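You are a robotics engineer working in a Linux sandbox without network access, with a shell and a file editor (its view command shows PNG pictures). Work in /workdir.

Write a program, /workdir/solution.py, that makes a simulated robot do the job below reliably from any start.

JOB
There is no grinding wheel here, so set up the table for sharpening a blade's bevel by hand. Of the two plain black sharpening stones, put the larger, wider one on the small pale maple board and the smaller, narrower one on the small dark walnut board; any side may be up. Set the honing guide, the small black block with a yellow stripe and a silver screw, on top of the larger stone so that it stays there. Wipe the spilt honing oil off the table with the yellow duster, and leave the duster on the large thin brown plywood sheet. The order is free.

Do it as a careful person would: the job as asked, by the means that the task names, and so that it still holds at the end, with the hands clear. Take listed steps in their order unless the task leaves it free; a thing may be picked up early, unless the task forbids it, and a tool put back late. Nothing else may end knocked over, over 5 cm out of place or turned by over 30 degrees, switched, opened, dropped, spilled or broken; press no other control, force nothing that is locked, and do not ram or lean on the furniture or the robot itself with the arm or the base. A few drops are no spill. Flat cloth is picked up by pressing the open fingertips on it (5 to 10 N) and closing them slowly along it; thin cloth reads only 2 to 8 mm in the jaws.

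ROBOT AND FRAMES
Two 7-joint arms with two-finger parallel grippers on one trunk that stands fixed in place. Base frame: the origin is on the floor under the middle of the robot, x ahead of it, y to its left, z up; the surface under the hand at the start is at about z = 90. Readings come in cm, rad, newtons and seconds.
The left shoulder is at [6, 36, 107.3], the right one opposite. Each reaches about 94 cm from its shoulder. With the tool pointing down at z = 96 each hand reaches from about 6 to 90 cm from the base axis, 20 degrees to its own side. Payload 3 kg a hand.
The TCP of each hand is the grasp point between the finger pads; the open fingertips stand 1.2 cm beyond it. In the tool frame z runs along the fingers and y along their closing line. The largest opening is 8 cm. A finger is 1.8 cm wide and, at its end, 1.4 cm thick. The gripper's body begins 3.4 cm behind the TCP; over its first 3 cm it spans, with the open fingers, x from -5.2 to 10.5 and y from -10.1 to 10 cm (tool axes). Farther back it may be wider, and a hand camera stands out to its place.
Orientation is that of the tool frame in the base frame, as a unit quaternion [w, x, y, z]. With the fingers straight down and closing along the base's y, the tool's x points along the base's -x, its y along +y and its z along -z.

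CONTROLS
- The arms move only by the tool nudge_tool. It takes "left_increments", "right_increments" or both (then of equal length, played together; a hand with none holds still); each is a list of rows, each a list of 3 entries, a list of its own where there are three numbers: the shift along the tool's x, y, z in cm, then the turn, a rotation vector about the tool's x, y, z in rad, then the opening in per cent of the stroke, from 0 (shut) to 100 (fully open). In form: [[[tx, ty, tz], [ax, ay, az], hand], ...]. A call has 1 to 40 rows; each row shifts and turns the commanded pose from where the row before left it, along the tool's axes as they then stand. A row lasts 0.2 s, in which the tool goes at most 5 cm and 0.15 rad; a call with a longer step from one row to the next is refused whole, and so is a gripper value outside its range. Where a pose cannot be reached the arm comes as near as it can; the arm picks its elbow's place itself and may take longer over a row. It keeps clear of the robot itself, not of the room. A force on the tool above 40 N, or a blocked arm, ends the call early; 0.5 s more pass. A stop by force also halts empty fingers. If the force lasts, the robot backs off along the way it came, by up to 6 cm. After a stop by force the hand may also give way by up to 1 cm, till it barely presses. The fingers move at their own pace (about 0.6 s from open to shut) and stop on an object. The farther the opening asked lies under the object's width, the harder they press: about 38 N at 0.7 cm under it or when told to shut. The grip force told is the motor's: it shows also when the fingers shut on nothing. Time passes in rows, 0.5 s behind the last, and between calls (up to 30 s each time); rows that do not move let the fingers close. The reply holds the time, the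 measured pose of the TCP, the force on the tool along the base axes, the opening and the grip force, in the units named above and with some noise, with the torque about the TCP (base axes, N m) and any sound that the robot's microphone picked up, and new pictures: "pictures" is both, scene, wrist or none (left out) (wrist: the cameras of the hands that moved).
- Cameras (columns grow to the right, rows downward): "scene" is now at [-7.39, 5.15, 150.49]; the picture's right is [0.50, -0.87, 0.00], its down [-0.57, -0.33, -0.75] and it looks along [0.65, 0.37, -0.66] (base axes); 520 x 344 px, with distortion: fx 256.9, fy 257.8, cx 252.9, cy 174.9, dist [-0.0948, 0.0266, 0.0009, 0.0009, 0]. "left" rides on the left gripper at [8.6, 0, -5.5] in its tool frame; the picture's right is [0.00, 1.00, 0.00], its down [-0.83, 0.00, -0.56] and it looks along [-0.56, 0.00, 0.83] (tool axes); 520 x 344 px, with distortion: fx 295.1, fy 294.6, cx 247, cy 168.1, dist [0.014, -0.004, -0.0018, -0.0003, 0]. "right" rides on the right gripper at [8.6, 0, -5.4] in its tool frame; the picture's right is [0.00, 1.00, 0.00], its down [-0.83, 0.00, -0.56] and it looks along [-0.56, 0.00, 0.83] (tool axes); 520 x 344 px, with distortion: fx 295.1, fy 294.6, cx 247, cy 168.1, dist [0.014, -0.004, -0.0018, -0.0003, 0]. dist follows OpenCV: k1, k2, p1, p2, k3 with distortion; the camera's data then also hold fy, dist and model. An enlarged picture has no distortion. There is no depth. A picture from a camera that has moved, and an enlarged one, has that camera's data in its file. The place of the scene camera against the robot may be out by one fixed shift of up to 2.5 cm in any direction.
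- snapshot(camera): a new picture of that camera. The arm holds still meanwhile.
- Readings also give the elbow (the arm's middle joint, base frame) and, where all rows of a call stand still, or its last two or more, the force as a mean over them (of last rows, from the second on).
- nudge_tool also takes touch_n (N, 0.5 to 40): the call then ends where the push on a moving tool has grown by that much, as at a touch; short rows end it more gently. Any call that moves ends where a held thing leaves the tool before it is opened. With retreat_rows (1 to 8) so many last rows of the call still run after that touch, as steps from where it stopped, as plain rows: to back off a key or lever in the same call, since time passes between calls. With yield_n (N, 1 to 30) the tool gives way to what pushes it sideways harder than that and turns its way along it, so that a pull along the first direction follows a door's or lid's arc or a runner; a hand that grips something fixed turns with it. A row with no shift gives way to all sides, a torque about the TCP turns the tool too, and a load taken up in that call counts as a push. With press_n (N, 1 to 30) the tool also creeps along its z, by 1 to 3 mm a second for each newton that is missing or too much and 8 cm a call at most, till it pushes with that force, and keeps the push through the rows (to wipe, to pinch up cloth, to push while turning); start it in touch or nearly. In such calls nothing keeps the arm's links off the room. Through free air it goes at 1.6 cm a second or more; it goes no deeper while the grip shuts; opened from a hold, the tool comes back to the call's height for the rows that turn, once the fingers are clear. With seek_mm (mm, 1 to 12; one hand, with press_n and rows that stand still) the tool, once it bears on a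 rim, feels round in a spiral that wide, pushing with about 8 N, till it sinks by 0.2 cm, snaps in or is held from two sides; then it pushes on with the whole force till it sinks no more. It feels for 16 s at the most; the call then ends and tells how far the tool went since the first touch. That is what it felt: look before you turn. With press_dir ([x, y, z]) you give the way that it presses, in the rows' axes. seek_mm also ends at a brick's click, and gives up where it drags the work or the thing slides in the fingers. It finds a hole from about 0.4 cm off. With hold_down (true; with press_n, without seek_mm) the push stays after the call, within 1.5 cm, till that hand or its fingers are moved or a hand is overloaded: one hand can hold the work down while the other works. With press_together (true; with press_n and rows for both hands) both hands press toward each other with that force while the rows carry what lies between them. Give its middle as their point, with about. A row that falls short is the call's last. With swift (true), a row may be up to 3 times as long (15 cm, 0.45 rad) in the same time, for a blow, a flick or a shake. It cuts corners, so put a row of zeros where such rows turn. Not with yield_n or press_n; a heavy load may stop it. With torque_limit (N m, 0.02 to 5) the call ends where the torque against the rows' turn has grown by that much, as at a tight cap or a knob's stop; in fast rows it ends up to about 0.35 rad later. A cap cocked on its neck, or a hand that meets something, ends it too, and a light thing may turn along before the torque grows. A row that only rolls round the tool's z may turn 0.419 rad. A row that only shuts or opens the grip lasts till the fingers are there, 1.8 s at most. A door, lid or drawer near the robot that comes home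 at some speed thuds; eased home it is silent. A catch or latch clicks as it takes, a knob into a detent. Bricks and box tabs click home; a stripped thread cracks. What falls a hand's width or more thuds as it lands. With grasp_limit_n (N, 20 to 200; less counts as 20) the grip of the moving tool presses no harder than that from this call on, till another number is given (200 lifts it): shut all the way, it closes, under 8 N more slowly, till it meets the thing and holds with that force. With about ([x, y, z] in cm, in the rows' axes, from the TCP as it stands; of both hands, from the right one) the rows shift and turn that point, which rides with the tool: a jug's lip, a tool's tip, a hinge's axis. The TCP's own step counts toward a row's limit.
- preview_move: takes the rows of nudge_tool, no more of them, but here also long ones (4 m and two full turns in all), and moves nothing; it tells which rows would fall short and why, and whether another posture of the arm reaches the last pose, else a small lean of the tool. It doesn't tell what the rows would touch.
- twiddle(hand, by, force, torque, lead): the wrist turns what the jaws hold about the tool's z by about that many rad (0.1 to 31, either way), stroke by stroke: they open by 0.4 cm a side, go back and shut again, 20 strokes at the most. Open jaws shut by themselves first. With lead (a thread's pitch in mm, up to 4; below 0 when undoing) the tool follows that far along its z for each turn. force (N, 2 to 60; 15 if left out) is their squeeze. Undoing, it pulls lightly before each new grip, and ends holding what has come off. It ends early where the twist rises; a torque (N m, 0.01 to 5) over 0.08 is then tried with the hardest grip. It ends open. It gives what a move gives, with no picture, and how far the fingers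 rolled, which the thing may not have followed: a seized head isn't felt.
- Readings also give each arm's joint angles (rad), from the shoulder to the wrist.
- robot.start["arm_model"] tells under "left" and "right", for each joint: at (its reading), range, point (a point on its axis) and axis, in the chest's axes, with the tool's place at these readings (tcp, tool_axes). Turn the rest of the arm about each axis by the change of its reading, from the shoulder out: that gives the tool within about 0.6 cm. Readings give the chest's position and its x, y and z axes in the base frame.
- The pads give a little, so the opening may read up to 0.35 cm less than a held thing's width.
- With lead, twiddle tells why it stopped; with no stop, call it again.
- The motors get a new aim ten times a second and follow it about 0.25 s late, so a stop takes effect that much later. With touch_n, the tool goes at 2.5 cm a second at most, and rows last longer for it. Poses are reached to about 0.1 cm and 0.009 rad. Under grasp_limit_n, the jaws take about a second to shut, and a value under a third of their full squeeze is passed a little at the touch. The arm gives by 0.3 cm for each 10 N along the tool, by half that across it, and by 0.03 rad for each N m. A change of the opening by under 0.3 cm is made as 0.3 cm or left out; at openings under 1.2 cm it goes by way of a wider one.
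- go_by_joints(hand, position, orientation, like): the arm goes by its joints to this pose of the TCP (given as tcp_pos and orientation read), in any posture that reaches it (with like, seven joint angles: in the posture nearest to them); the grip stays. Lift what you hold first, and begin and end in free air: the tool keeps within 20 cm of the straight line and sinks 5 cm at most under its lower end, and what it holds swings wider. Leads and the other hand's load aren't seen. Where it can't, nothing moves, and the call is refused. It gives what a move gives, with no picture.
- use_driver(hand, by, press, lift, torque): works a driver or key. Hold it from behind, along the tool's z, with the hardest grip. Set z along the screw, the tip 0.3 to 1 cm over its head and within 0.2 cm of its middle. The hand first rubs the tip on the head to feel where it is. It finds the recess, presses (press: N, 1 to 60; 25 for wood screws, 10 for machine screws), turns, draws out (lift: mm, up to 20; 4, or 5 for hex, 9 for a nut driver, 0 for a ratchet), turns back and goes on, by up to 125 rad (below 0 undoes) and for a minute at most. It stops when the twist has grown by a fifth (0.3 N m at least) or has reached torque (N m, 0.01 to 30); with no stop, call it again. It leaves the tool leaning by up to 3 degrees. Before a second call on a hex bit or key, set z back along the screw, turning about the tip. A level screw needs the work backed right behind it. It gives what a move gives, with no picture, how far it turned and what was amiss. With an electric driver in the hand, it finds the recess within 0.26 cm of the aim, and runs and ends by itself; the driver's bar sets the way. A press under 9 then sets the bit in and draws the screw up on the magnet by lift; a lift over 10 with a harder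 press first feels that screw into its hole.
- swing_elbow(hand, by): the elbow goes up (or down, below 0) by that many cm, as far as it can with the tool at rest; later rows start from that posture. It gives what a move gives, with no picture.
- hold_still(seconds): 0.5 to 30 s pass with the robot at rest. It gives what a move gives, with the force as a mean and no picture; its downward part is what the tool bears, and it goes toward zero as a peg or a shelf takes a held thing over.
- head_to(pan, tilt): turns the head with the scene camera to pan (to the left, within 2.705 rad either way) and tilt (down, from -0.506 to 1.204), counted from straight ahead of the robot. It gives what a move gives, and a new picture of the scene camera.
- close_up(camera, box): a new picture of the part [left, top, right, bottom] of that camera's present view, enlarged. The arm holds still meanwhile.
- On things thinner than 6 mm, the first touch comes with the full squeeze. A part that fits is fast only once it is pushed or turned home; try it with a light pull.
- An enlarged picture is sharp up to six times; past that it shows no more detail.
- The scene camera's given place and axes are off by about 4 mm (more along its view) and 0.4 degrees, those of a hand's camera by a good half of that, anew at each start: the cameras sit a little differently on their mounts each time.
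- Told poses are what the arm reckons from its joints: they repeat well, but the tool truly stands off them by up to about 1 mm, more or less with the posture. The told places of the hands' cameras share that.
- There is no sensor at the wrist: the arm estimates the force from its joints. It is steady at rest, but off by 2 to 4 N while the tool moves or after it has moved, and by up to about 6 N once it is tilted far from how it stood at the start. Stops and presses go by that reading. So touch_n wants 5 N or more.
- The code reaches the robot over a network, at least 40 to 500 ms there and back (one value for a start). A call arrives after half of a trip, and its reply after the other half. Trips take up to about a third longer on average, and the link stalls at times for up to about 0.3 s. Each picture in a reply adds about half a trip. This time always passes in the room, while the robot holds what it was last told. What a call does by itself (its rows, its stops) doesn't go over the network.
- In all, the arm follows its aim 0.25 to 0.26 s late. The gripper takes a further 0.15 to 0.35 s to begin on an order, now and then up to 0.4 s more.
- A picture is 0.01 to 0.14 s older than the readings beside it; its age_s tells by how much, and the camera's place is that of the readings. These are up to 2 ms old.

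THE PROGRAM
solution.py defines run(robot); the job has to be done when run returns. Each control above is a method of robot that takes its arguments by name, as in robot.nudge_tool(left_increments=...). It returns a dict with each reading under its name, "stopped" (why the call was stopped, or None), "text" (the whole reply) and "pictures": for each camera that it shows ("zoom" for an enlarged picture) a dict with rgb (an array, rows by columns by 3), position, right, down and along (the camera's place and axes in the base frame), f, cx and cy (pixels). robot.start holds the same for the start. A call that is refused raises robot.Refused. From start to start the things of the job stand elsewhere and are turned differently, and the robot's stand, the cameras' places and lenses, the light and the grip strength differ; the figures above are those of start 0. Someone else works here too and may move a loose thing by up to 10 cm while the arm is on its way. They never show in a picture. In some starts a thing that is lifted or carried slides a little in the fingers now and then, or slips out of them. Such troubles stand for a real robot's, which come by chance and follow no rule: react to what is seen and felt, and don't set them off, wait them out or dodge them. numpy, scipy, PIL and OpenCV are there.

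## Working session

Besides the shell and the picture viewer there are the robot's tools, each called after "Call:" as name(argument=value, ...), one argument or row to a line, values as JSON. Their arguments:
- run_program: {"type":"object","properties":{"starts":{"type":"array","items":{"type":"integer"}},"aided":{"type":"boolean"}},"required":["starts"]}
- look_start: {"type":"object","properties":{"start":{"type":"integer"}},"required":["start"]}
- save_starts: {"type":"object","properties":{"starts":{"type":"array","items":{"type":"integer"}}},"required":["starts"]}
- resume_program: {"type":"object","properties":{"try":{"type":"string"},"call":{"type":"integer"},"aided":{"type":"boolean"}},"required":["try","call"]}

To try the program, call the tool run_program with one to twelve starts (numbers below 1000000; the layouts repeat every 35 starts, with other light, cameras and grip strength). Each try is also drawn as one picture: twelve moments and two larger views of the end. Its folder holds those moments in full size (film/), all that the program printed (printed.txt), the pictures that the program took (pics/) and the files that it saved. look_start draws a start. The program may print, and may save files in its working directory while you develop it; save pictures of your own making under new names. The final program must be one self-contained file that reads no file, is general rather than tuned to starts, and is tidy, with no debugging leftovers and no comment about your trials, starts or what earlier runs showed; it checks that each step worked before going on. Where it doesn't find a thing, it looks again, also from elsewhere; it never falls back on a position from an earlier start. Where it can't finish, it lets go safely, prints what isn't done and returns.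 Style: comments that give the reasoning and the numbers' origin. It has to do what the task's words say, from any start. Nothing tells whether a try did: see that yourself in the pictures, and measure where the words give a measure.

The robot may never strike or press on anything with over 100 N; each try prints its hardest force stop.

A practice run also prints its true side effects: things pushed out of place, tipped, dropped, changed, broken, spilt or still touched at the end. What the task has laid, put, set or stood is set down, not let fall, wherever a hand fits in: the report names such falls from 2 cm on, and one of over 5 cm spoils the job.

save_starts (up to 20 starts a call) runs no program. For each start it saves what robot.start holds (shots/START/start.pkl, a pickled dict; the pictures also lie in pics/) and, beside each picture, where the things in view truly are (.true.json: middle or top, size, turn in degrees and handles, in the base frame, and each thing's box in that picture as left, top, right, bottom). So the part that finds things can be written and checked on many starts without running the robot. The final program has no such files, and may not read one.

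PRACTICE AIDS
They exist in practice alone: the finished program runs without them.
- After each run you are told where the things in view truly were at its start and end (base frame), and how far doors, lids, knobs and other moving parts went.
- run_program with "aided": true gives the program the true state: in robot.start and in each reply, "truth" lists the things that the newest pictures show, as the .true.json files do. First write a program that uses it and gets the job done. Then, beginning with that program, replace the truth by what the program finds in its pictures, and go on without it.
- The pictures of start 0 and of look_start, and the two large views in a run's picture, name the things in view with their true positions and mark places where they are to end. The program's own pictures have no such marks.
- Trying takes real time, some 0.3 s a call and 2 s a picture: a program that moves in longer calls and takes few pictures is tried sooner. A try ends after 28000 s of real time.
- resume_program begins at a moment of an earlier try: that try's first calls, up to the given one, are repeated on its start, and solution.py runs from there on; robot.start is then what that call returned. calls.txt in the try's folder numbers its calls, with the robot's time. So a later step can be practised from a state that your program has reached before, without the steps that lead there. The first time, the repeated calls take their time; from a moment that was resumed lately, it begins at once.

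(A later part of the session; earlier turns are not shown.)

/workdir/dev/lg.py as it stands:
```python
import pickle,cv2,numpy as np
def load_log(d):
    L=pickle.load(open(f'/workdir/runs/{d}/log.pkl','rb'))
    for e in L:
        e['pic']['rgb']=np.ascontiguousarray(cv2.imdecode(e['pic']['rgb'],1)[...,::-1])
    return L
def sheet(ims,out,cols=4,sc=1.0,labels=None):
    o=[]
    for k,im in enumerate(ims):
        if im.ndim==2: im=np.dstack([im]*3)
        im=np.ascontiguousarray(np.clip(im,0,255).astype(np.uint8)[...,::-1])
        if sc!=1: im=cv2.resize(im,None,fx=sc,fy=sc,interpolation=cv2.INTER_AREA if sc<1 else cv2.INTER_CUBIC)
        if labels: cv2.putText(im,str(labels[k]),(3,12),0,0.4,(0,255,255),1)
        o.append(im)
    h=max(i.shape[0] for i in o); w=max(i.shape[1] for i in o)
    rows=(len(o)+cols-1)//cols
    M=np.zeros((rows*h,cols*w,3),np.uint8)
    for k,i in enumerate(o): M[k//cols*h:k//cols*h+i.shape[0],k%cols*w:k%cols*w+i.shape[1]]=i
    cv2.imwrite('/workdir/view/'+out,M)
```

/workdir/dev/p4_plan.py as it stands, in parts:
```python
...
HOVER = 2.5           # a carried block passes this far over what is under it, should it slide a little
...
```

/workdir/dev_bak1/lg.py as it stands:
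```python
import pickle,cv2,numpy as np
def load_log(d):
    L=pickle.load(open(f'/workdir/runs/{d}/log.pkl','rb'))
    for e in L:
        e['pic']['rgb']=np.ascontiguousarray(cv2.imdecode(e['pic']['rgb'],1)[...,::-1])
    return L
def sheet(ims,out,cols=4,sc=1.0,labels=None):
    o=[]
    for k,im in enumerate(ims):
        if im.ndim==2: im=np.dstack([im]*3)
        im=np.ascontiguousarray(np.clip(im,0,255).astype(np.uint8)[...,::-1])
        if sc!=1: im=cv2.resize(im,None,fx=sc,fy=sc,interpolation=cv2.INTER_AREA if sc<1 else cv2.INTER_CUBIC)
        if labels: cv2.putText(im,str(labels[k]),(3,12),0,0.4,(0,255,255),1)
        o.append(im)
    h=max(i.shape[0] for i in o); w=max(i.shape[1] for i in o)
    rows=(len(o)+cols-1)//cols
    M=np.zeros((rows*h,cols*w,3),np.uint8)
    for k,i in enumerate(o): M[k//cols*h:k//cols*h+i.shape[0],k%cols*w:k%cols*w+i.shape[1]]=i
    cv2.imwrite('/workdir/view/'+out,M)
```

Call:
run_program(
  starts=[4,11,12,16,19,1,6,9,10,13,14,15],
  aided=true,
)

```text
start 4: the program ran to its end; ended at 455 s after 222 calls; force stops 0; side effects: none; picture: runs/010_start4/film.png
truly, at the start (base frame, cm): sharpening stone middle [33.5, 51.4, 95.4], turned 59.0 degrees; figured maple sample middle [49.0, 43.0, 90.9], turned -90.0 degrees; sharpening stone middle [42.6, 34.7, 95.2], turned 9.0 degrees; walnut cover plate middle [49.9, 62.7, 90.6], turned 157.0 degrees; honing guide middle [22.5, 17.1, 92.2], turned -113.0 degrees; yellow duster middle [42.1, 80.3, 90.5], its own corners [[28.8, 89.3, 90.6], [33.3, 68.2, 90.5], [54.1, 71.3, 90.5], [52.0, 92.0, 90.6]], 93% lying open; thin plywood offcut middle [43.0, 16.7, 90.3], turned -91.0 degrees
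truly, at the end (base frame, cm): sharpening stone middle [48.9, 42.9, 97.2], turned 61.0 degrees; figured maple sample middle [49.0, 43.0, 90.9], turned -90.0 degrees; sharpening stone middle [49.8, 63.0, 96.4], turned 6.0 degrees; walnut cover plate middle [49.9, 62.7, 90.6], turned 157.0 degrees; honing guide middle [48.6, 43.0, 104.8], turned 61.0 degrees; yellow duster middle [42.5, 15.1, 92.6], its own corners [[41.3, 15.5, 90.9], [39.4, 11.8, 91.0], [40.3, 7.6, 90.9], [48.2, 20.9, 90.9]], 30% lying open; thin plywood offcut middle [43.0, 16.7, 90.3], turned -91.0 degrees
truly, parts that move: bevel tongue turns from 0 (shut) to 175 (open) degrees: 9 at the start, 9 to 9 on the way, 9 at the end
Trouble: the left hand stopped in row 4 (left hand): the held thing left the tool; the commanded pose is now the measured one.
Trouble: the right hand stopped in row 4 (right hand): the held thing left the tool; the commanded pose is now the measured one.
Trouble: the right hand stopped in row 4 (right hand): the held thing left the tool; the commanded pose is now the measured one.

start 11: the program ran to its end; ended at 352 s after 145 calls; force stops 0; side effects: none; picture: runs/010_start11/film.png
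truly, at the start (base frame, cm): sharpening stone middle [39.3, -3.7, 95.4], turned 146.0 degrees; figured maple sample middle [66.0, -1.0, 90.9], turned -114.0 degrees; sharpening stone middle [58.6, 18.6, 95.2], turned 103.0 degrees; walnut cover plate middle [85.8, 7.1, 90.6], turned 63.0 degrees; honing guide middle [38.0, -11.8, 92.2], turned -22.0 degrees; yellow duster middle [93.5, 26.8, 90.4], its own corners [[90.8, 42.6, 90.6], [78.2, 25.1, 90.5], [96.1, 11.7, 90.5], [108.9, 28.3, 90.6]], 96% lying open; thin plywood offcut middle [53.0, -20.5, 90.3], turned -45.0 degrees; guitar drawing middle [87.9, -33.2, 90.1], its own corners [[115.2, 25.0, 91.8], [33.7, -61.4, 97.0], [61.0, -90.5, 91.9], [144.7, -4.1, 92.2]], 100% lying open
truly, at the end (base frame, cm): sharpening stone middle [66.2, -1.2, 97.2], turned 141.0 degrees; figured maple sample middle [66.0, -1.0, 90.9], turned -114.0 degrees; sharpening stone middle [85.7, 7.2, 96.5], turned 78.0 degrees; walnut cover plate middle [85.8, 7.1, 90.6], turned 63.0 degrees; honing guide middle [65.9, -1.2, 104.8], turned -38.0 degrees; yellow duster middle [51.9, -21.5, 92.6], its own corners [[50.6, -15.0, 90.9], [49.6, -29.9, 91.0], [48.0, -27.2, 90.9], [59.1, -16.2, 91.2]], 33% lying open; thin plywood offcut middle [53.0, -20.5, 90.3], turned -45.0 degrees
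truly, parts that move: bevel tongue turns from 0 (shut) to 175 (open) degrees: 9 at the start, 9 to 9 on the way, 9 at the end
Trouble: the right hand stopped in row 4 (right hand): the held thing left the tool; the commanded pose is now the measured one.

start 12: the program ran to its end; ended at 1036 s after 501 calls; force stops 0; side effects: none; picture: runs/010_start12/film.png
truly, at the start (base frame, cm): sharpening stone middle [46.4, 38.1, 95.4], turned -31.0 degrees; figured maple sample middle [36.5, 45.3, 90.9], turned 178.0 degrees; sharpening stone middle [36.9, 61.7, 95.2], turned 82.0 degrees; walnut cover plate middle [53.3, 53.1, 90.6], turned -7.0 degrees; honing guide middle [29.9, 14.9, 92.2], turned 35.0 degrees; yellow duster middle [42.2, 80.0, 90.4], its own corners [[29.1, 89.3, 90.6], [32.6, 68.0, 90.5], [54.7, 71.3, 90.5], [52.0, 92.0, 90.6]], 96% lying open; thin plywood offcut middle [47.0, 18.0, 90.3], turned 0.0 degrees
truly, at the end (base frame, cm): sharpening stone middle [36.5, 45.1, 97.2], turned 12.0 degrees; figured maple sample middle [36.5, 45.3, 90.9], turned 178.0 degrees; sharpening stone middle [52.8, 53.0, 96.4], turned 82.0 degrees; walnut cover plate middle [53.3, 53.1, 90.6], turned -7.0 degrees; honing guide middle [36.4, 44.8, 104.8], turned 8.0 degrees; yellow duster middle [47.3, 17.3, 92.3], its own corners [[46.5, 24.7, 90.9], [40.4, 15.9, 90.9], [50.5, 13.1, 91.4], [53.8, 18.8, 91.0]], 36% lying open; thin plywood offcut middle [47.0, 18.0, 90.3], turned 0.0 degrees
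truly, parts that move: bevel locking knob turns from 0 (shut) to 120 (open) degrees: 0 at the start, 0 to 0 on the way, 0 at the end
Trouble: the fingers met something on their way to the honing guide.
Trouble: the fingers met something on their way to the honing guide.
Trouble: the honing guide is not where it was.
Trouble: the fingers met something on their way to the honing guide.
Trouble: the fingers met something on their way to the honing guide.
Trouble: the honing guide is not where it was.
Trouble: the fingers met something on their way to the honing guide.
Trouble: the pictures do not show the larger stone.
Trouble: the pictures do not show the larger stone.
Trouble: the pictures do not show the larger stone.
Not done: the larger stone is not on the maple board.

start 16: the program ran to its end; ended at 288 s after 108 calls; force stops 0; side effects: none; picture: runs/010_start16/film.png
truly, at the start (base frame, cm): sharpening stone middle [60.2, -3.7, 95.4], turned 57.0 degrees; figured maple sample middle [72.1, -25.5, 90.9], turned -135.0 degrees; sharpening stone middle [66.8, -15.3, 95.2], turned 53.0 degrees; walnut cover plate middle [82.9, -6.2, 90.6], turned 40.0 degrees; honing guide middle [48.2, -15.9, 92.2], turned 30.0 degrees; yellow duster middle [93.5, 5.5, 90.4], its own corners [[90.9, 21.3, 90.6], [78.2, 3.9, 90.5], [96.2, -9.5, 90.5], [108.9, 7.0, 90.6]], 95% lying open; thin plywood offcut middle [50.6, -40.7, 90.3], turned -50.0 degrees
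truly, at the end (base frame, cm): sharpening stone middle [72.3, -25.8, 97.2], turned 60.0 degrees; figured maple sample middle [72.1, -25.5, 90.9], turned -135.0 degrees; sharpening stone middle [83.3, -5.8, 96.4], turned 99.0 degrees; walnut cover plate middle [82.9, -6.2, 90.6], turned 40.0 degrees; honing guide middle [72.2, -25.7, 104.8], turned 58.0 degrees; yellow duster middle [93.5, 5.5, 90.4], its own corners [[90.9, 21.3, 90.6], [78.2, 3.9, 90.5], [96.2, -9.5, 90.5], [108.9, 7.0, 90.6]], 95% lying open; thin plywood offcut middle [50.6, -40.7, 90.3], turned -50.0 degrees
truly, parts that move: bevel tongue turns from 0 (shut) to 175 (open) degrees: 9 at the start, 9 to 9 on the way, 9 at the end
Not done: oil is left on the bench.
Not done: the duster is not on the plywood.

start 19: the program ran to its end; ended at 699 s after 246 calls; force stops 0; side effects: none; picture: runs/010_start19/film.png
truly, at the start (base frame, cm): sharpening stone middle [35.2, -24.5, 95.4], turned -98.0 degrees; figured maple sample middle [72.1, -25.5, 90.9], turned -135.0 degrees; sharpening stone middle [48.9, -12.7, 95.2], turned 122.0 degrees; walnut cover plate middle [83.8, -5.6, 90.6], turned 36.0 degrees; honing guide middle [58.5, -15.3, 92.2], turned -75.0 degrees; yellow duster middle [93.7, 5.7, 90.5], its own corners [[90.8, 21.4, 90.6], [78.5, 3.5, 90.4], [95.8, -9.2, 90.5], [109.1, 7.1, 90.6]], 95% lying open; thin plywood offcut middle [49.3, -44.1, 90.3], turned 132.0 degrees
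truly, at the end (base frame, cm): sharpening stone middle [72.4, -25.4, 97.2], turned 179.0 degrees; figured maple sample middle [72.1, -25.5, 90.9], turned -135.0 degrees; sharpening stone middle [85.9, -8.2, 96.4], turned -155.0 degrees; walnut cover plate middle [84.3, -7.0, 90.6], turned 47.0 degrees; honing guide middle [72.7, -25.5, 104.8], turned 1.0 degrees; yellow duster middle [48.6, -43.4, 92.6], its own corners [[44.3, -39.3, 90.9], [42.4, -43.2, 93.7], [40.7, -45.4, 91.0], [51.9, -48.5, 91.9]], 27% lying open; thin plywood offcut middle [49.3, -44.1, 90.3], turned 132.0 degrees
truly, parts that move: bevel tongue turns from 0 (shut) to 175 (open) degrees: 9 at the start, 9 to 9 on the way, 9 at the end
Trouble: the left hand fell short of where it was to go.

start 1: the program ran to its end; ended at 421 s after 171 calls; force stops 0; side effects: none; picture: runs/010_start1/film.png
truly, at the start (base frame, cm): sharpening stone middle [62.1, 18.7, 95.4], turned 116.0 degrees; figured maple sample middle [72.1, -4.2, 90.9], turned -135.0 degrees; sharpening stone middle [79.6, 18.8, 95.2], turned 125.0 degrees; walnut cover plate middle [86.3, 8.0, 90.6], turned 42.0 degrees; honing guide middle [54.2, 2.9, 92.2], turned 31.0 degrees; yellow duster middle [93.5, 26.7, 90.4], its own corners [[90.8, 42.6, 90.6], [78.2, 25.1, 90.5], [96.1, 11.7, 90.5], [108.9, 28.3, 90.6]], 96% lying open; thin plywood offcut middle [53.0, -20.5, 90.3], turned -45.0 degrees
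truly, at the end (base frame, cm): sharpening stone middle [72.2, -4.1, 97.2], turned 106.0 degrees; figured maple sample middle [72.1, -4.2, 90.9], turned -135.0 degrees; sharpening stone middle [86.4, 8.4, 96.4], turned 71.0 degrees; walnut cover plate middle [86.3, 8.0, 90.6], turned 42.0 degrees; honing guide middle [72.2, -4.4, 104.8], turned 109.0 degrees; yellow duster middle [51.9, -21.0, 92.7], its own corners [[51.9, -20.7, 90.8], [48.4, -24.4, 90.8], [44.2, -21.6, 90.9], [57.5, -18.7, 90.9]], 26% lying open; thin plywood offcut middle [53.0, -20.5, 90.3], turned -45.0 degrees
truly, parts that move: bevel tongue turns from 0 (shut) to 175 (open) degrees: 9 at the start, 9 to 9 on the way, 9 at the end
Trouble: the right hand stopped in row 4 (right hand): the held thing left the tool; the commanded pose is now the measured one.
Trouble: the left hand stopped in row 7 (left hand): the held thing left the tool; the commanded pose is now the measured one.

start 6: the program ran to its end; ended at 303 s after 133 calls; force stops 0; side effects: none; picture: runs/010_start6/film.png
truly, at the start (base frame, cm): sharpening stone middle [67.0, 9.3, 95.4], turned -176.0 degrees; figured maple sample middle [72.1, -4.2, 90.9], turned -135.0 degrees; sharpening stone middle [80.1, 18.7, 95.2], turned -67.0 degrees; walnut cover plate middle [87.3, 8.3, 90.6], turned 144.0 degrees; honing guide middle [52.9, 7.9, 92.2], turned 38.0 degrees; yellow duster middle [93.5, 26.7, 90.4], its own corners [[90.8, 42.6, 90.6], [78.2, 25.1, 90.5], [96.1, 11.7, 90.5], [108.9, 28.3, 90.6]], 96% lying open; thin plywood offcut middle [49.1, -16.2, 90.3], turned -141.0 degrees; guitar drawing middle [87.8, -33.2, 90.1], its own corners [[115.2, 25.0, 91.8], [33.7,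 -61.4, 97.1], [61.0, -90.5, 91.9], [144.7, -4.1, 92.2]], 100% lying open; laminated neck blank middle [90.9, -39.0, 92.7], turned -132.0 degrees
truly, at the end (base frame, cm): sharpening stone middle [72.1, -3.9, 97.2], turned 150.0 degrees; figured maple sample middle [72.1, -4.2, 90.9], turned -135.0 degrees; sharpening stone middle [87.5, 8.5, 96.4], turned -110.0 degrees; walnut cover plate middle [87.3, 8.3, 90.6], turned 144.0 degrees; honing guide middle [72.2, -4.1, 104.8], turned -33.0 degrees; yellow duster middle [49.4, -16.8, 92.3], its own corners [[41.4, -13.4, 90.9], [49.4, -22.8, 90.9], [46.0, -19.3, 90.9], [53.7, -12.1, 91.1]], 28% lying open; thin plywood offcut middle [49.1, -16.2, 90.3], turned -141.0 degrees
truly, parts that move: bevel locking knob turns from 0 (shut) to 120 (open) degrees: 0 at the start, 0 to 0 on the way, 0 at the end; bevel tongue turns from 0 (shut) to 175 (open) degrees: 9 at the start, 9 to 9 on the way, 9 at the end

start 9: the program ran to its end; ended at 256 s after 120 calls; force stops 0; side effects: none; picture: runs/010_start9/film.png
truly, at the start (base frame, cm): sharpening stone middle [42.3, -7.6, 95.4], turned -84.0 degrees; figured maple sample middle [72.1, -4.2, 90.9], turned -135.0 degrees; sharpening stone middle [56.4, 1.2, 95.2], turned 130.0 degrees; walnut cover plate middle [83.0, 6.4, 90.6], turned 78.0 degrees; honing guide middle [51.5, 13.4, 92.2], turned 72.0 degrees; yellow duster middle [93.5, 26.8, 90.4], its own corners [[90.8, 42.6, 90.6], [78.2, 25.1, 90.5], [96.1, 11.7, 90.5], [108.9, 28.3, 90.6]], 96% lying open; thin plywood offcut middle [53.0, -20.5, 90.3], turned -45.0 degrees; guitar drawing middle [87.9, -33.2, 90.1], its own corners [[115.2, 25.0, 91.8], [33.7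, -61.4, 97.0], [61.0, -90.5, 91.9], [144.7, -4.1, 92.2]], 100% lying open; laminated neck blank middle [90.9, -38.9, 92.7], turned -132.0 degrees
truly, at the end (base frame, cm): sharpening stone middle [72.1, -4.2, 97.2], turned -89.0 degrees; figured maple sample middle [72.1, -4.2, 90.9], turned -135.0 degrees; sharpening stone middle [82.9, 6.0, 96.4], turned 80.0 degrees; walnut cover plate middle [83.0, 6.4, 90.6], turned 78.0 degrees; honing guide middle [72.3, -4.3, 104.8], turned 89.0 degrees; yellow duster middle [51.7, -20.0, 92.6], its own corners [[50.0, -15.9, 90.9], [41.5, -17.1, 91.0], [47.2, -24.2, 91.0], [59.7, -17.8, 91.3]], 32% lying open; thin plywood offcut middle [53.0, -20.5, 90.3], turned -45.0 degrees
truly, parts that move: bevel tongue turns from 0 (shut) to 175 (open) degrees: 9 at the start, 9 to 9 on the way, 9 at the end

start 10: the program ran to its end; ended at 310 s after 122 calls; force stops 0; side effects: none; picture: runs/010_start10/film.png
truly, at the start (base frame, cm): sharpening stone middle [61.9, 9.9, 95.4], turned 174.0 degrees; figured maple sample middle [73.0, -2.5, 90.9], turned -110.0 degrees; sharpening stone middle [68.1, 12.1, 95.2], turned -133.0 degrees; walnut cover plate middle [84.6, 8.3, 90.6], turned 33.0 degrees; honing guide middle [42.1, -8.8, 92.2], turned -92.0 degrees; yellow duster middle [93.5, 26.8, 90.4], its own corners [[90.8, 42.6, 90.6], [78.2, 25.1, 90.5], [96.1, 11.7, 90.5], [108.9, 28.3, 90.6]], 96% lying open; thin plywood offcut middle [53.0, -20.5, 90.3], turned -45.0 degrees
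truly, at the end (base frame, cm): sharpening stone middle [73.1, -2.4, 97.2], turned -170.0 degrees; figured maple sample middle [73.0, -2.5, 90.9], turned -110.0 degrees; sharpening stone middle [84.6, 8.3, 96.4], turned -28.0 degrees; walnut cover plate middle [84.6, 8.3, 90.6], turned 33.0 degrees; honing guide middle [73.1, -1.9, 104.8], turned 10.0 degrees; yellow duster middle [53.7, -23.8, 92.7], its own corners [[47.3, -19.8, 90.9], [57.3, -31.4, 91.1], [49.4, -26.4, 90.9], [56.4, -15.7, 91.0]], 30% lying open; thin plywood offcut middle [53.0, -20.5, 90.3], turned -45.0 degrees
truly, parts that move: bevel tongue turns from 0 (shut) to 175 (open) degrees: 9 at the start, 9 to 9 on the way, 9 at the end; bevel locking knob turns from 0 (shut) to 120 (open) degrees: 0 at the start, 0 to 0 on the way, 0 at the end

start 13: the program ran to its end; ended at 328 s after 142 calls; force stops 0; side effects: none; picture: runs/010_start13/film.png
truly, at the start (base frame, cm): sharpening stone middle [63.6, -0.4, 95.4], turned -43.0 degrees; figured maple sample middle [69.8, -23.8, 90.9], turned 73.0 degrees; sharpening stone middle [59.1, -15.1, 95.2], turned -167.0 degrees; walnut cover plate middle [80.0, -11.3, 90.6], turned -127.0 degrees; honing guide middle [46.1, -20.9, 92.2], turned 167.0 degrees; yellow duster middle [93.5, 5.5, 90.4], its own corners [[90.8, 21.4, 90.6], [78.2, 3.8, 90.5], [96.1, -9.5, 90.5], [108.9, 7.1, 90.6]], 96% lying open; thin plywood offcut middle [53.0, -41.7, 90.3], turned -45.0 degrees
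truly, at the end (base frame, cm): sharpening stone middle [70.0, -23.8, 97.2], turned -48.0 degrees; figured maple sample middle [69.8, -23.8, 90.9], turned 73.0 degrees; sharpening stone middle [80.8, -13.6, 96.4], turned -164.0 degrees; walnut cover plate middle [80.4, -13.7, 90.6], turned -120.0 degrees; honing guide middle [70.1, -23.7, 104.8], turned 125.0 degrees; yellow duster middle [52.2, -41.7, 92.4], its own corners [[50.9, -35.8, 90.9], [43.0, -37.2, 90.9], [47.4, -40.1, 90.9], [58.1, -41.7, 90.9]], 32% lying open; thin plywood offcut middle [53.0, -41.7, 90.3], turned -45.0 degrees
truly, parts that move: bevel tongue turns from 0 (shut) to 175 (open) degrees: 9 at the start, 9 to 9 on the way, 9 at the end
Trouble: the right hand stopped in row 4 (right hand): the held thing left the tool; the commanded pose is now the measured one.

start 14: the program ran to its end; ended at 332 s after 136 calls; force stops 0; side effects: none; picture: runs/010_start14/film.png
truly, at the start (base frame, cm): sharpening stone middle [51.8, 1.6, 95.4], turned 92.0 degrees; figured maple sample middle [77.6, -0.1, 90.9], turned 155.0 degrees; sharpening stone middle [63.8, 12.4, 95.2], turned -107.0 degrees; walnut cover plate middle [88.9, 10.3, 90.6], turned -139.0 degrees; honing guide middle [53.6, 10.3, 92.2], turned -50.0 degrees; yellow duster middle [93.6, 26.9, 90.5], its own corners [[90.7, 42.7, 90.6], [78.8, 24.7, 90.5], [95.8, 12.0, 90.5], [108.9, 28.3, 90.6]], 93% lying open; thin plywood offcut middle [53.9, -19.0, 90.3], turned 138.0 degrees
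truly, at the end (base frame, cm): sharpening stone middle [77.5, -0.7, 97.2], turned -25.0 degrees; figured maple sample middle [77.6, -0.1, 90.9], turned 155.0 degrees; sharpening stone middle [88.8, 10.5, 96.4], turned -19.0 degrees; walnut cover plate middle [88.9, 10.3, 90.6], turned -139.0 degrees; honing guide middle [77.3, -1.3, 104.8], turned 155.0 degrees; yellow duster middle [53.5, -19.4, 92.7], its own corners [[52.0, -15.6, 92.3], [48.1, -26.7, 91.2], [49.9, -17.1, 90.8], [58.8, -15.9, 90.9]], 27% lying open; thin plywood offcut middle [53.9, -19.0, 90.3], turned 138.0 degrees
truly, parts that move: bevel tongue turns from 0 (shut) to 175 (open) degrees: 9 at the start, 9 to 9 on the way, 9 at the end; bevel locking knob turns from 0 (shut) to 120 (open) degrees: 0 at the start, 0 to 0 on the way, 0 at the end

start 15: the program ran to its end; ended at 299 s after 123 calls; force stops 0; side effects: none; picture: runs/010_start15/film.png
truly, at the start (base frame, cm): sharpening stone middle [37.4, -5.7, 95.4], turned 16.0 degrees; figured maple sample middle [72.1, -4.2, 90.9], turned -135.0 degrees; sharpening stone middle [55.1, 14.5, 95.2], turned -89.0 degrees; walnut cover plate middle [84.4, 9.3, 90.6], turned -79.0 degrees; honing guide middle [58.9, 3.6, 92.2], turned 168.0 degrees; yellow duster middle [93.5, 26.7, 90.4], its own corners [[90.8, 42.6, 90.6], [78.2, 25.1, 90.5], [96.1, 11.7, 90.5], [108.9, 28.3, 90.6]], 96% lying open; thin plywood offcut middle [50.1, -18.1, 90.3], turned 135.0 degrees; guitar drawing middle [87.8, -33.2, 90.1], its own corners [[115.2, 25.0, 91.8], [33.7, -61.4, 97.1], [61.0, -90.5, 91.9], [144.7, -4.1, 92.2]], 100% lying open
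truly, at the end (base frame, cm): sharpening stone middle [72.0, -4.5, 97.2], turned 30.0 degrees; figured maple sample middle [72.1, -4.2, 90.9], turned -135.0 degrees; sharpening stone middle [84.4, 9.3, 96.4], turned -108.0 degrees; walnut cover plate middle [84.4, 9.3, 90.6], turned -79.0 degrees; honing guide middle [72.1, -4.7, 104.8], turned -152.0 degrees; yellow duster middle [48.9, -17.9, 92.6], its own corners [[49.2, -14.4, 91.0], [38.4, -17.5, 91.0], [44.2, -19.2, 90.9], [55.5, -15.1, 91.1]], 33% lying open; thin plywood offcut middle [50.1, -18.1, 90.3], turned 135.0 degrees
truly, parts that move: bevel locking knob turns from 0 (shut) to 120 (open) degrees: 0 at the start, 0 to 0 on the way, 0 at the end
```

```bash
cd /workdir
cut -c1-330 /tmp/fk1.txt | grep -v "^[0-9]* ok [^!T]*$" | head -40; wc -l /tmp/fk1.txt
```

```text
1000 ok t=501 cpu=97 du l off 0.0 wipe lay0 t0 | l sm home t-31 [50. 65.] | l la home t-39 [40. 41.] | slip la | Trouble: the left hand the held thing left the tool. | r ho home t22 [36. 35.] | Trouble: there is no way to carry the honing guide. | r ho home t12 [37. 36.] | r ho park t12 [24. 22.] | Trouble: there is no way to ca
1002 ok t=240 cpu=65 l sm home t12 [80.  7.] | slip sm | Trouble: the left hand the held thing left the tool. | l sm home t-22 [80.  7.] | du l off 0.0 wipe lay0 t0 | l la home t-22 [73. -6.] | r ho home t-0 [74. -6.]
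1008 ok t=236 cpu=19 l sm home t-0 [60. 57.] | du l off 0.0 wipe lay0 t0 | l la home t-12 [67. 43.] | slip la | Trouble: the left hand the held thing left the tool. | l la home t-0 [66. 42.] | l ho home t-0 [66. 42.]
1012 ok t=241 cpu=44 r sm home t-31 [ 88. -16.] | du l off 6.0 wipe lay0 t-39 | r la home t-0 [ 73. -24.] | r ho home t-0 [ 73. -23.] | slip ho | Trouble: the right hand the held thing left the tool. | r ho home t12 [ 72. -23.]
1022 ok t=274 cpu=64 r la home t-12 [ 76. -22.] | r sm park t-0 [ 62. -22.] | du l off 8.0 wipe lay2 t-39 | slip du | Trouble: the left hand the held thing left the tool. | du r off 0.0 wipe lay0 t0 | r sm home t-31 [84. -6.] | r ho home t-0 [ 76. -22.]
1028 ok t=242 cpu=28 du l off 2.0 wipe lay0 t0 | l sm home t-39 [88.  8.] | l la home t-12 [73.  5.] | r ho home t22 [74.  4.] | slip ho | Trouble: the right hand the held thing left the tool. | r ho home t39 [74.  4.]
1036 ok t=242 cpu=15 l la home t-0 [57. 39.] | du l off 0.0 wipe lay0 t0 | l sm home t-22 [66. 66.] | slip sm | Trouble: the left hand the held thing left the tool. | l sm home t-0 [65. 66.] | l ho home t-0 [58. 38.]
1038 ok t=281 cpu=49 l sm home t-39 [87.  8.] | Trouble: there is no way to carry the smaller stone. | du l off 2.0 wipe lay0 t0 | l sm home t-31 [87.  8.] | r la home t-12 [74.  1.] | slip la | Trouble: the right hand the held thing left the tool. | l la home t-12 [73.  1.] | l ho home t-0 [73.  1.]
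21 FAIL['ho'] t=203 cpu=287 l la home t-0 [54. 43.] | l sm home t-31 [54. 62.] | du l off 0.0 wipe lay0 t0 | Not done: the honing guide is not on the larger stone.
1001 ok t=238 cpu=67 r sm home t-31 [ 89. -15.] | du l off 6.0 wipe lay3 t-22 | l la home t22 [ 67. -16.] | slip la | Trouble: the left hand the held thing left the tool. | r la home t-0 [ 67. -16.] | r ho home t-0 [ 67. -16.]
1005 ok t=210 cpu=33 r la home t-12 [ 73. -11.] | du l off 0.0 wipe lay0 t0 | l sm home t-31 [83.  4.] | slip sm | Trouble: the left hand the held thing left the tool. | r ho home t-0 [ 73. -10.]
1011 FAIL['ho'] t=201 cpu=92 l sm home t-39 [55. 59.] | du l off 0.0 wipe lay0 t0 | l la home t-39 [44. 43.] | Not done: the honing guide is not on the larger stone.
1013 FAIL['ho'] t=182 cpu=77 l la home t-22 [45. 40.] | l sm home t-0 [57. 55.] | du l off 0.0 wipe lay0 t0 | Not done: the honing guide is not on the larger stone.
1017 ok t=244 cpu=35 du l off 2.0 wipe lay2 t-22 | slip du | Trouble: the left hand the held thing left the tool. | du r off 0.0  lay0 t0 | r sm home t-39 [87. -5.] | l la home t-12 [69. -9.] | r ho home t-0 [70. -9.]
1019 ok t=263 cpu=25 l la home t-12 [60. 44.] | l sm park t-0 [57. 53.] | du l off 0.0 wipe lay0 t0 | l sm home t-0 [58. 65.] | l ho home t-0 [60. 44.] | slip ho | Trouble: the left hand the held thing left the tool. | l ho home t-0 [60. 44.]
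1023 FAIL['ho'] t=198 cpu=88 du l off 0.0 wipe lay0 t0 | l sm home t-12 [52. 64.] | l la home t-39 [50. 48.] | Not done: the honing guide is not on the larger stone.
1025 ok t=236 cpu=30 du l off 6.0 wipe lay2 t-31 | r sm home t-31 [ 87. -11.] | r la home t-0 [ 73. -22.] | r ho home t-0 [ 74. -22.] | slip ho | Trouble: the right hand the held thing left the tool. | r ho home t39 [ 73. -22.]
1027 ok t=241 cpu=24 du l off 6.0 wipe lay0 t0 | l sm home t-22 [82. 15.] | slip sm | Trouble: the left hand the held thing left the tool. | l sm home t-22 [81. 15.] | r la home t-0 [74. -9.] | r ho home t-0 [74. -9.]
1029 ok t=245 cpu=59 l la home t-0 [70. -0.] | du l off 2.0 wipe lay0 t0 | slip du | Trouble: the left hand the held thing left the tool. | du l off 0.0 wipe lay0 t0 | l sm home t-31 [84.  4.] | l ho home t-0 [70.  0.]
1031 ok t=245 cpu=40 r la home t-12 [ 63. -18.] | du r off 8.0 wipe lay0 t0 | slip du | Trouble: the right hand the held thing left the tool. | du r off 0.0 wipe lay0 t0 | r sm home t-31 [ 86. -18.] | r ho home t-12 [ 64. -18.]
1033 ok t=279 cpu=61 l sm home t-39 [88.  6.] | du l off 2.0 wipe lay0 t-12 | slip du | Trouble: the left hand the held thing left the tool. | r la home t-12 [76. -5.] | l ho park t-0 [48.  7.] | du r off 0.0  lay0 t0 | r ho home t12 [75. -5.]
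1039 ok t=244 cpu=48 l la home t22 [76. -4.] | du l off 6.0 wipe lay0 t0 | l sm home t-22 [83. 13.] | slip sm | Trouble: the left hand the held thing left the tool. | l sm home t-22 [83. 13.] | r ho home t-12 [76. -3.]
70 /tmp/fk1.txt
```

```bash
cd /workdir && grep -n "^##\|^!!\|stopped\|touch" runs/010_start12/trace.txt | sed -n '12,75p' | cut -c1-270
```

```text
58:## look la(46.4 38.0 90.0 y-32 h10.8)[e-0.0 -0.1 z0.0 a-1 t0]  
60:## look la(46.3 38.0 90.0 y-30 h10.8)[e-0.1 -0.1 z0.0 a1 t0]  
64:## look ma(36.5 45.2 90.0 y86 h1.8)[e0.0 -0.1 z0.0 a-2 t0] HELD la(36.3 45.1 94.2 y13 h10.8)[e-0.0 0.0 z0.1 a0 t0] 
66:82 t190 w518 l nudge play<let_go<set_down p[37.24, 45.28, 100.51] F[0.7, -0.6, -1.7] w2.59 el[2.29, 36.49, 139.69] q4 2.585 stopped in row 19 (left hand): the force on the tool changed by as much as was asked; the commanded pose now lies on the row's line, as far alo
70:## look la(36.5 45.0 91.8 y13 h10.8)[e-0.0 -0.1 z0.0 a1 t0]  
73:## look ho(29.9 14.8 90.0 y34 h3.0)[e0.0 -0.1 z0.0 a-1 t0]  
75:## look ho(30.0 14.8 90.0 y35 h3.0)[e0.1 -0.1 z0.0 a0 t0]  
77:## look ho(30.3 14.9 90.0 y35 h3.0)[e0.4 0.0 z0.0 a0 t0]  
81:## look la(36.5 44.9 91.8 y9 h10.8)[e0.0 -0.2 z0.0 a-3 t0] HELD ho(37.4 40.2 105.0 y12 h3.0)[e0.1 0.0 z0.1 a0 t0] 
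83:99 t222 w551 l nudge play<let_go<set_down p[37.43, 45.06, 105.14] F[0.7, -0.9, 1.3] w2.59 el[-0.31, 40.91, 138.98] q4 2.501 stopped in row 19 (left hand): the force on the tool changed by as much as was asked; the commanded pose now lies on the row's line, as far alo
87:## look ho(36.6 44.8 102.6 y9 h3.0)[e0.1 -0.1 z0.0 a-0 t0]  
95:## read 6 ma(27.4 13.5 90.0 y-0 h1.8)[e-9.1 -31.8 z0.0 a2 t0] wa(53.1 53.1 90.0 y82 h1.2)[e-0.2 0.0 z0.0 a-1 t0] pl(46.8 17.9 90.0 y-90 h0.6)[e-0.2 -0.1 z0.0 a0 t0] la(36.4 46.6 90.0 y11 h10.8)[e-0.1 1.5 z-1.8 a-1 t0] sm(52.6 52.9 91.2 y79 h10.5)[e-0.2 -0.1 z0.0 a-3 
101:## read 10 ma(27.4 13.6 90.0 y0 h1.8)[e-9.1 -31.7 z0.0 a2 t0] wa(53.0 53.1 90.0 y83 h1.2)[e-0.3 -0.0 z0.0 a-0 t0] pl(46.8 17.9 90.0 y-90 h0.6)[e-0.2 -0.1 z0.0 a0 t0] la(36.3 44.9 90.0 y30 h10.8)[e-0.2 -0.2 z-1.8 a18 t0] sm(52.6 52.9 91.2 y86 h10.5)[e-0.2 -0.1 z0.0 a
104:## look ho(37.2 44.8 100.8 y12 h3.0)[e0.7 -0.1 z-1.8 a3 t0]  
106:## look ho(36.6 44.8 100.8 y5 h3.0)[e0.1 -0.1 z-1.8 a-4 t0]  
107:133 t299 w687 l nudge play<pick_up<move_block p[37.59, 44.96, 103.91] F[0.1, 0.0, 0.8] w6.86 el[-2.7, 33.89, 138.69] q4 2.646 stopped in row 18 (left hand): the force on the tool changed by as much as was asked; the commanded pose now lies on the row's line, as far 
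108:!! pick_up the fingers met something on their way to the honing guide
109:!! move_block the fingers met something on their way to the honing guide
117:## read 6 ma(27.5 13.5 90.0 y0 h1.8)[e-9.0 -31.8 z0.0 a2 t0] wa(53.0 53.2 90.0 y83 h1.2)[e-0.3 0.1 z0.0 a-0 t0] pl(46.8 17.8 90.0 y-90 h0.6)[e-0.2 -0.2 z0.0 a0 t0] la(36.4 46.6 90.0 y6 h10.8)[e-0.1 1.5 z-1.8 a-6 t0] sm(52.7 52.9 91.2 y77 h10.5)[e-0.1 -0.1 z0.0 a-5 t
123:## read 10 ma(27.4 13.6 90.0 y1 h1.8)[e-9.1 -31.7 z0.0 a3 t0] wa(53.0 53.1 90.0 y84 h1.2)[e-0.3 -0.0 z0.0 a1 t0] pl(46.8 17.9 90.0 y-90 h0.6)[e-0.2 -0.1 z0.0 a0 t0] la(36.4 45.2 90.0 y-4 h10.8)[e-0.1 0.1 z-1.8 a-16 t0] sm(52.7 52.9 91.2 y86 h10.5)[e-0.1 -0.1 z0.0 a4
126:## look ho(34.8 44.7 100.8 y7 h3.0)[e-1.7 -0.2 z-1.8 a-2 t0]  
128:## look ho(34.1 44.7 100.8 y5 h3.0)[e-2.4 -0.2 z-1.8 a-4 t0]  
131:## look ho(37.2 43.8 90.0 y9 h3.0)[e0.7 -1.1 z-12.6 a-0 t0]  DOUBT {'maple board': 1}
138:## read 6 ma(27.4 13.5 90.0 y1 h1.8)[e-9.1 -31.8 z0.0 a3 t0] wa(53.0 53.2 90.0 y82 h1.2)[e-0.3 0.1 z0.0 a-1 t0] pl(46.8 17.9 90.0 y-90 h0.6)[e-0.2 -0.1 z0.0 a0 t0] la(36.5 46.6 90.0 y8 h10.8)[e-0.0 1.5 z-1.8 a-4 t0] sm(52.6 53.0 91.2 y81 h10.5)[e-0.2 -0.0 z0.0 a-1 t
144:## read 10 ma(27.4 13.6 90.0 y0 h1.8)[e-9.1 -31.7 z0.0 a2 t0] wa(52.9 53.1 90.0 y83 h1.2)[e-0.4 -0.0 z0.0 a-0 t0] pl(46.8 18.0 90.0 y-90 h0.6)[e-0.2 -0.0 z0.0 a0 t0] la(36.4 45.3 90.0 y-5 h10.8)[e-0.1 0.2 z-1.8 a-17 t0] sm(52.6 52.9 91.2 y86 h10.5)[e-0.2 -0.1 z0.0 a
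147:## look ho(36.4 44.8 100.8 y6 h3.0)[e-0.1 -0.1 z-1.8 a-3 t0]  DOUBT {'maple board': 2}
154:## read 6 ma(27.4 13.5 90.0 y0 h1.8)[e-9.1 -31.8 z0.0 a2 t0] wa(53.0 53.2 90.0 y82 h1.2)[e-0.3 0.1 z0.0 a-1 t0] pl(46.8 17.8 90.0 y-90 h0.6)[e-0.2 -0.2 z0.0 a0 t0] la(36.4 46.6 90.0 y9 h10.8)[e-0.1 1.5 z-1.8 a-3 t0] sm(52.6 53.0 91.2 y81 h10.5)[e-0.2 -0.0 z0.0 a-1 t
160:## read 10 ma(27.5 13.6 90.0 y0 h1.8)[e-9.0 -31.7 z0.0 a2 t0] wa(53.1 53.1 90.0 y83 h1.2)[e-0.2 0.0 z0.0 a0 t0] pl(46.8 17.9 90.0 y90 h0.6)[e-0.2 -0.1 z0.0 a-0 t0] la(36.4 45.1 90.0 y-2 h10.8)[e-0.1 -0.0 z-1.8 a-14 t0] sm(52.6 53.0 91.2 y82 h10.5)[e-0.2 0.0 z0.0 a0 
163:## look ho(37.1 44.8 100.8 y11 h3.0)[e0.6 -0.1 z-1.8 a2 t0]  
165:## look ho(36.7 44.7 100.8 y10 h3.0)[e0.2 -0.2 z-1.8 a1 t0]  
166:220 t500 w951 l nudge play<pick_up<move_block p[37.64, 44.85, 103.92] F[-1.3, -0.7, 2.3] w6.86 el[-2.4, 33.62, 138.82] q4 2.641 stopped in row 18 (left hand): the force on the tool changed by as much as was asked; the commanded pose now lies on the row's line, as fa
167:!! pick_up the fingers met something on their way to the honing guide
168:!! move_block the fingers met something on their way to the honing guide
176:## read 6 ma(27.5 13.5 90.0 y2 h1.8)[e-9.0 -31.8 z0.0 a4 t0] wa(53.1 53.1 90.0 y83 h1.2)[e-0.2 0.0 z0.0 a-0 t0] pl(46.8 17.9 90.0 y-90 h0.6)[e-0.2 -0.1 z0.0 a0 t0] la(36.6 46.8 90.0 y8 h10.8)[e0.1 1.7 z-1.8 a-4 t0] sm(52.6 52.9 91.2 y81 h10.5)[e-0.2 -0.1 z0.0 a-1 t0
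180:## read 8 ma(27.3 13.5 90.0 y0 h1.8)[e-9.2 -31.8 z0.0 a2 t0] wa(53.1 53.2 90.0 y83 h1.2)[e-0.2 0.1 z0.0 a-0 t0] pl(46.9 18.0 90.0 y-90 h0.6)[e-0.1 -0.0 z0.0 a0 t0] la(36.3 45.0 90.0 y7 h10.8)[e-0.2 -0.1 z-1.8 a-5 t0] sm(52.6 53.0 91.2 y85 h10.5)[e-0.2 -0.0 z0.0 a3 t
182:## look ho(35.4 45.0 100.8 y12 h3.0)[e-1.1 0.1 z-1.8 a3 t0]  
184:## look ho(34.7 44.6 100.8 y4 h3.0)[e-1.8 -0.3 z-1.8 a-5 t0]  
186:## look ho(35.8 44.9 100.8 y17 h3.0)[e-0.7 0.0 z-1.8 a8 t0]  
191:## look ho(34.5 44.4 100.8 y6 h3.0)[e-2.0 -0.5 z-1.8 a-3 t0]  
193:!! look_at the honing guide is not where it was
194:!! pick_up the honing guide is not where it was
195:!! move_block the honing guide is not where it was
203:## read 6 ma(27.4 13.5 90.0 y1 h1.8)[e-9.1 -31.8 z0.0 a3 t0] wa(53.0 53.3 90.0 y82 h1.2)[e-0.3 0.2 z0.0 a-1 t0] pl(46.8 17.8 90.0 y-90 h0.6)[e-0.2 -0.2 z0.0 a0 t0] la(36.5 46.6 90.0 y4 h10.8)[e0.0 1.5 z-1.8 a-8 t0] sm(52.6 53.1 91.2 y80 h10.5)[e-0.2 0.1 z0.0 a-2 t0]
209:## read 10 ma(27.5 13.6 90.0 y0 h1.8)[e-9.0 -31.7 z0.0 a2 t0] wa(53.1 53.2 90.0 y82 h1.2)[e-0.2 0.1 z0.0 a-1 t0] pl(46.8 17.9 90.0 y-90 h0.6)[e-0.2 -0.1 z0.0 a0 t0] la(36.3 45.0 90.0 y27 h10.8)[e-0.2 -0.1 z-1.8 a15 t0] sm(52.6 53.0 91.2 y84 h10.5)[e-0.2 -0.0 z0.0 a2
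212:## look ho(36.4 44.6 100.8 y10 h3.0)[e-0.1 -0.3 z-1.8 a1 t0]  
214:## look ho(37.0 44.7 100.8 y11 h3.0)[e0.5 -0.2 z-1.8 a2 t0]  
215:283 t632 w1104 l nudge play<pick_up<move_block p[38.03, 44.83, 103.77] F[0.0, -2.2, 1.4] w6.86 el[5.48, 35.9, 139.99] q4 2.416 stopped in row 16 (left hand): the force on the tool changed by as much as was asked; the commanded pose now lies on the row's line, as far
216:!! pick_up the fingers met something on their way to the honing guide
217:!! move_block the fingers met something on their way to the honing guide
225:## read 6 ma(27.4 13.5 90.0 y-1 h1.8)[e-9.1 -31.8 z0.0 a1 t0] wa(53.0 53.2 90.0 y83 h1.2)[e-0.3 0.1 z0.0 a-0 t0] pl(46.8 17.9 90.0 y-90 h0.6)[e-0.2 -0.1 z0.0 a0 t0] la(36.5 46.7 90.0 y4 h10.8)[e0.0 1.6 z-1.8 a-8 t0] sm(52.6 53.0 91.2 y81 h10.5)[e-0.2 -0.0 z0.0 a-1 t
229:## read 8 ma(27.3 13.4 90.0 y-0 h1.8)[e-9.2 -31.9 z0.0 a2 t0] wa(52.9 53.3 90.0 y82 h1.2)[e-0.4 0.2 z0.0 a-1 t0] pl(46.9 18.0 90.0 y-90 h0.6)[e-0.1 0.0 z0.0 a0 t0] la(36.2 44.9 90.0 y13 h10.8)[e-0.3 -0.2 z-1.8 a1 t0] sm(52.6 52.9 91.2 y86 h10.5)[e-0.2 -0.1 z0.0 a4 t
232:## look ho(37.1 44.7 100.8 y11 h3.0)[e0.7 -0.1 z-1.8 a3 t0]  
234:## look ho(36.5 44.5 100.8 y10 h3.0)[e0.1 -0.3 z-1.8 a2 t0]  
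235:309 t693 w1181 l nudge play<pick_up<move_block p[37.51, 44.64, 103.94] F[-0.1, -1.1, 1.6] w6.86 el[-2.7, 33.7, 138.69] q4 2.646 stopped in row 18 (left hand): the force on the tool changed by as much as was asked; the commanded pose now lies on the row's line, as fa
236:!! pick_up the fingers met something on their way to the honing guide
237:!! move_block the fingers met something on their way to the honing guide
245:## read 6 ma(27.5 13.4 90.0 y2 h1.8)[e-9.0 -31.9 z0.0 a4 t0] wa(53.0 53.2 90.0 y83 h1.2)[e-0.3 0.1 z0.0 a-0 t0] pl(46.8 17.9 90.0 y90 h0.6)[e-0.2 -0.1 z0.0 a-0 t0] la(36.5 46.7 90.0 y5 h10.8)[e-0.0 1.6 z-1.8 a-7 t0] sm(52.6 52.9 91.2 y79 h10.5)[e-0.2 -0.1 z0.0 a-3 t
249:## read 8 ma(27.5 13.4 90.0 y2 h1.8)[e-9.0 -31.9 z0.0 a4 t0] wa(53.1 53.1 90.0 y83 h1.2)[e-0.2 0.0 z0.0 a-0 t0] pl(46.9 18.0 90.0 y-90 h0.6)[e-0.1 -0.0 z0.0 a0 t0] la(36.4 45.0 90.0 y1 h10.8)[e-0.1 -0.1 z-1.8 a-11 t0] sm(52.6 52.9 91.2 y86 h10.5)[e-0.2 -0.1 z0.0 a4 
252:## look ho(35.4 45.0 100.8 y12 h3.0)[e-1.0 0.2 z-1.8 a4 t0]  
254:## look ho(34.5 44.5 100.8 y5 h3.0)[e-1.9 -0.3 z-1.8 a-3 t0]  
256:!! look_at the honing guide is not where it was
257:!! pick_up the honing guide is not where it was
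258:!! move_block the honing guide is not where it was
266:## read 6 ma(27.4 13.5 90.0 y1 h1.8)[e-9.1 -31.8 z0.0 a3 t0] wa(53.0 53.3 90.0 y82 h1.2)[e-0.3 0.2 z0.0 a-1 t0] pl(46.9 17.9 90.0 y90 h0.6)[e-0.1 -0.1 z0.0 a-0 t0] la(36.5 46.6 90.0 y7 h10.8)[e-0.0 1.5 z-1.8 a-5 t0] sm(52.6 53.0 91.2 y79 h10.5)[e-0.2 -0.0 z0.0 a-3 t
```

```bash
cd /workdir/dev && cat t_v5.py && cat > t_e1.py <<'E'
from vt import *
L=load_log('010_start12')
E=[e for e in L if 'survey' in e['tag'] or 'look_around' in e['tag']]
print([(e['n'],e['cam'],e['tag'][:12]) for e in E[:20]])
sheet([e['pic']['rgb'] for e in E[6:12]],'s12.png',3,labels=[(e['n'],e['cam']) for e in E[6:12]])
sheet([e['pic']['rgb'] for e in E[12:18]],'s12b.png',3,labels=[(e['n'],e['cam']) for e in E[12:18]])
E
python3 t_e1.py
```

```text
"""all surveys of full runs, against truth; prior = none (argv[1]==0) or the logged things"""
from vt import *
exec(build('p1_geom','p2_arm','p3_vision'))
sets=sorted(os.path.basename(d) for d in glob.glob('/workdir/runs/'+sys.argv[1]))[int(sys.argv[-2])::int(sys.argv[-1])]
_rf=Finder.refit; M={}
def rf(s,b):
    f=_rf(s,b); M[b.name]=f; return f
Finder.refit=rf
for d in sets:
    L=load_log(d); V0,T=balanced(L[1:9],globals()); S=Scene(); B=tboxes(L[0]['truth'],globals()); grp=[]; seen=set()
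    for i,e in enumerate(L):
        B.update(tboxes(e['truth'],globals()))
        if 'look_around' not in e['tag']: continue
        grp.append(e)
        if len(grp)<6: continue
        key=tuple(np.round(np.concatenate([b.xy for b in B.values()])/2)); g,grp=grp,[]
        if key in seen or i<9: continue
        seen.add(key)
        V=[View(e['pic'],mkhand(e)).balance(T[e['cam']]) for e in g]
        un=S.read(V,{}); out=d[9:]+' %d'%i; bad=bool(un)
        for n in B:
            g=S.things.get(n); er=np.linalg.norm(g.centre-B[n].centre) if g else 99
            if er>.9 or n in un or M[n].merit<.6 or g.size!=B[n].size: out+=' |%s '%n[:2]+('%.2f/%.0f e%.1f a%.0f h%.1f'%(M[n].merit,M[n].found,er,abs(np.degrees(wrap(g.yaw-B[n].yaw,np.pi))),g.size[2]) if g else 'MISS')
        print(out,list(un),flush=True)
[(6, 'left', 'look_around<'), (8, 'left', 'look_around<'), (10, 'left', 'look_around<'), (11, 'right', 'look_around<'), (13, 'right', 'look_around<'), (15, 'right', 'look_around<'), (60, 'left', 'look_around<'), (62, 'left', 'look_around<'), (64, 'left', 'look_around<'), (65, 'right', 'look_around<'), (67, 'right', 'look_around<'), (69, 'right', 'look_around<'), (109, 'left', 'look_around<'), (111, 'left', 'look_around<'), (113, 'left', 'look_around<'), (114, 'right', 'look_around<'), (116, 'right', 'look_around<'), (118, 'right', 'look_around<'), (120, 'right', 'look_nearer<'), (122, 'right', 'look_nearer<')]
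```

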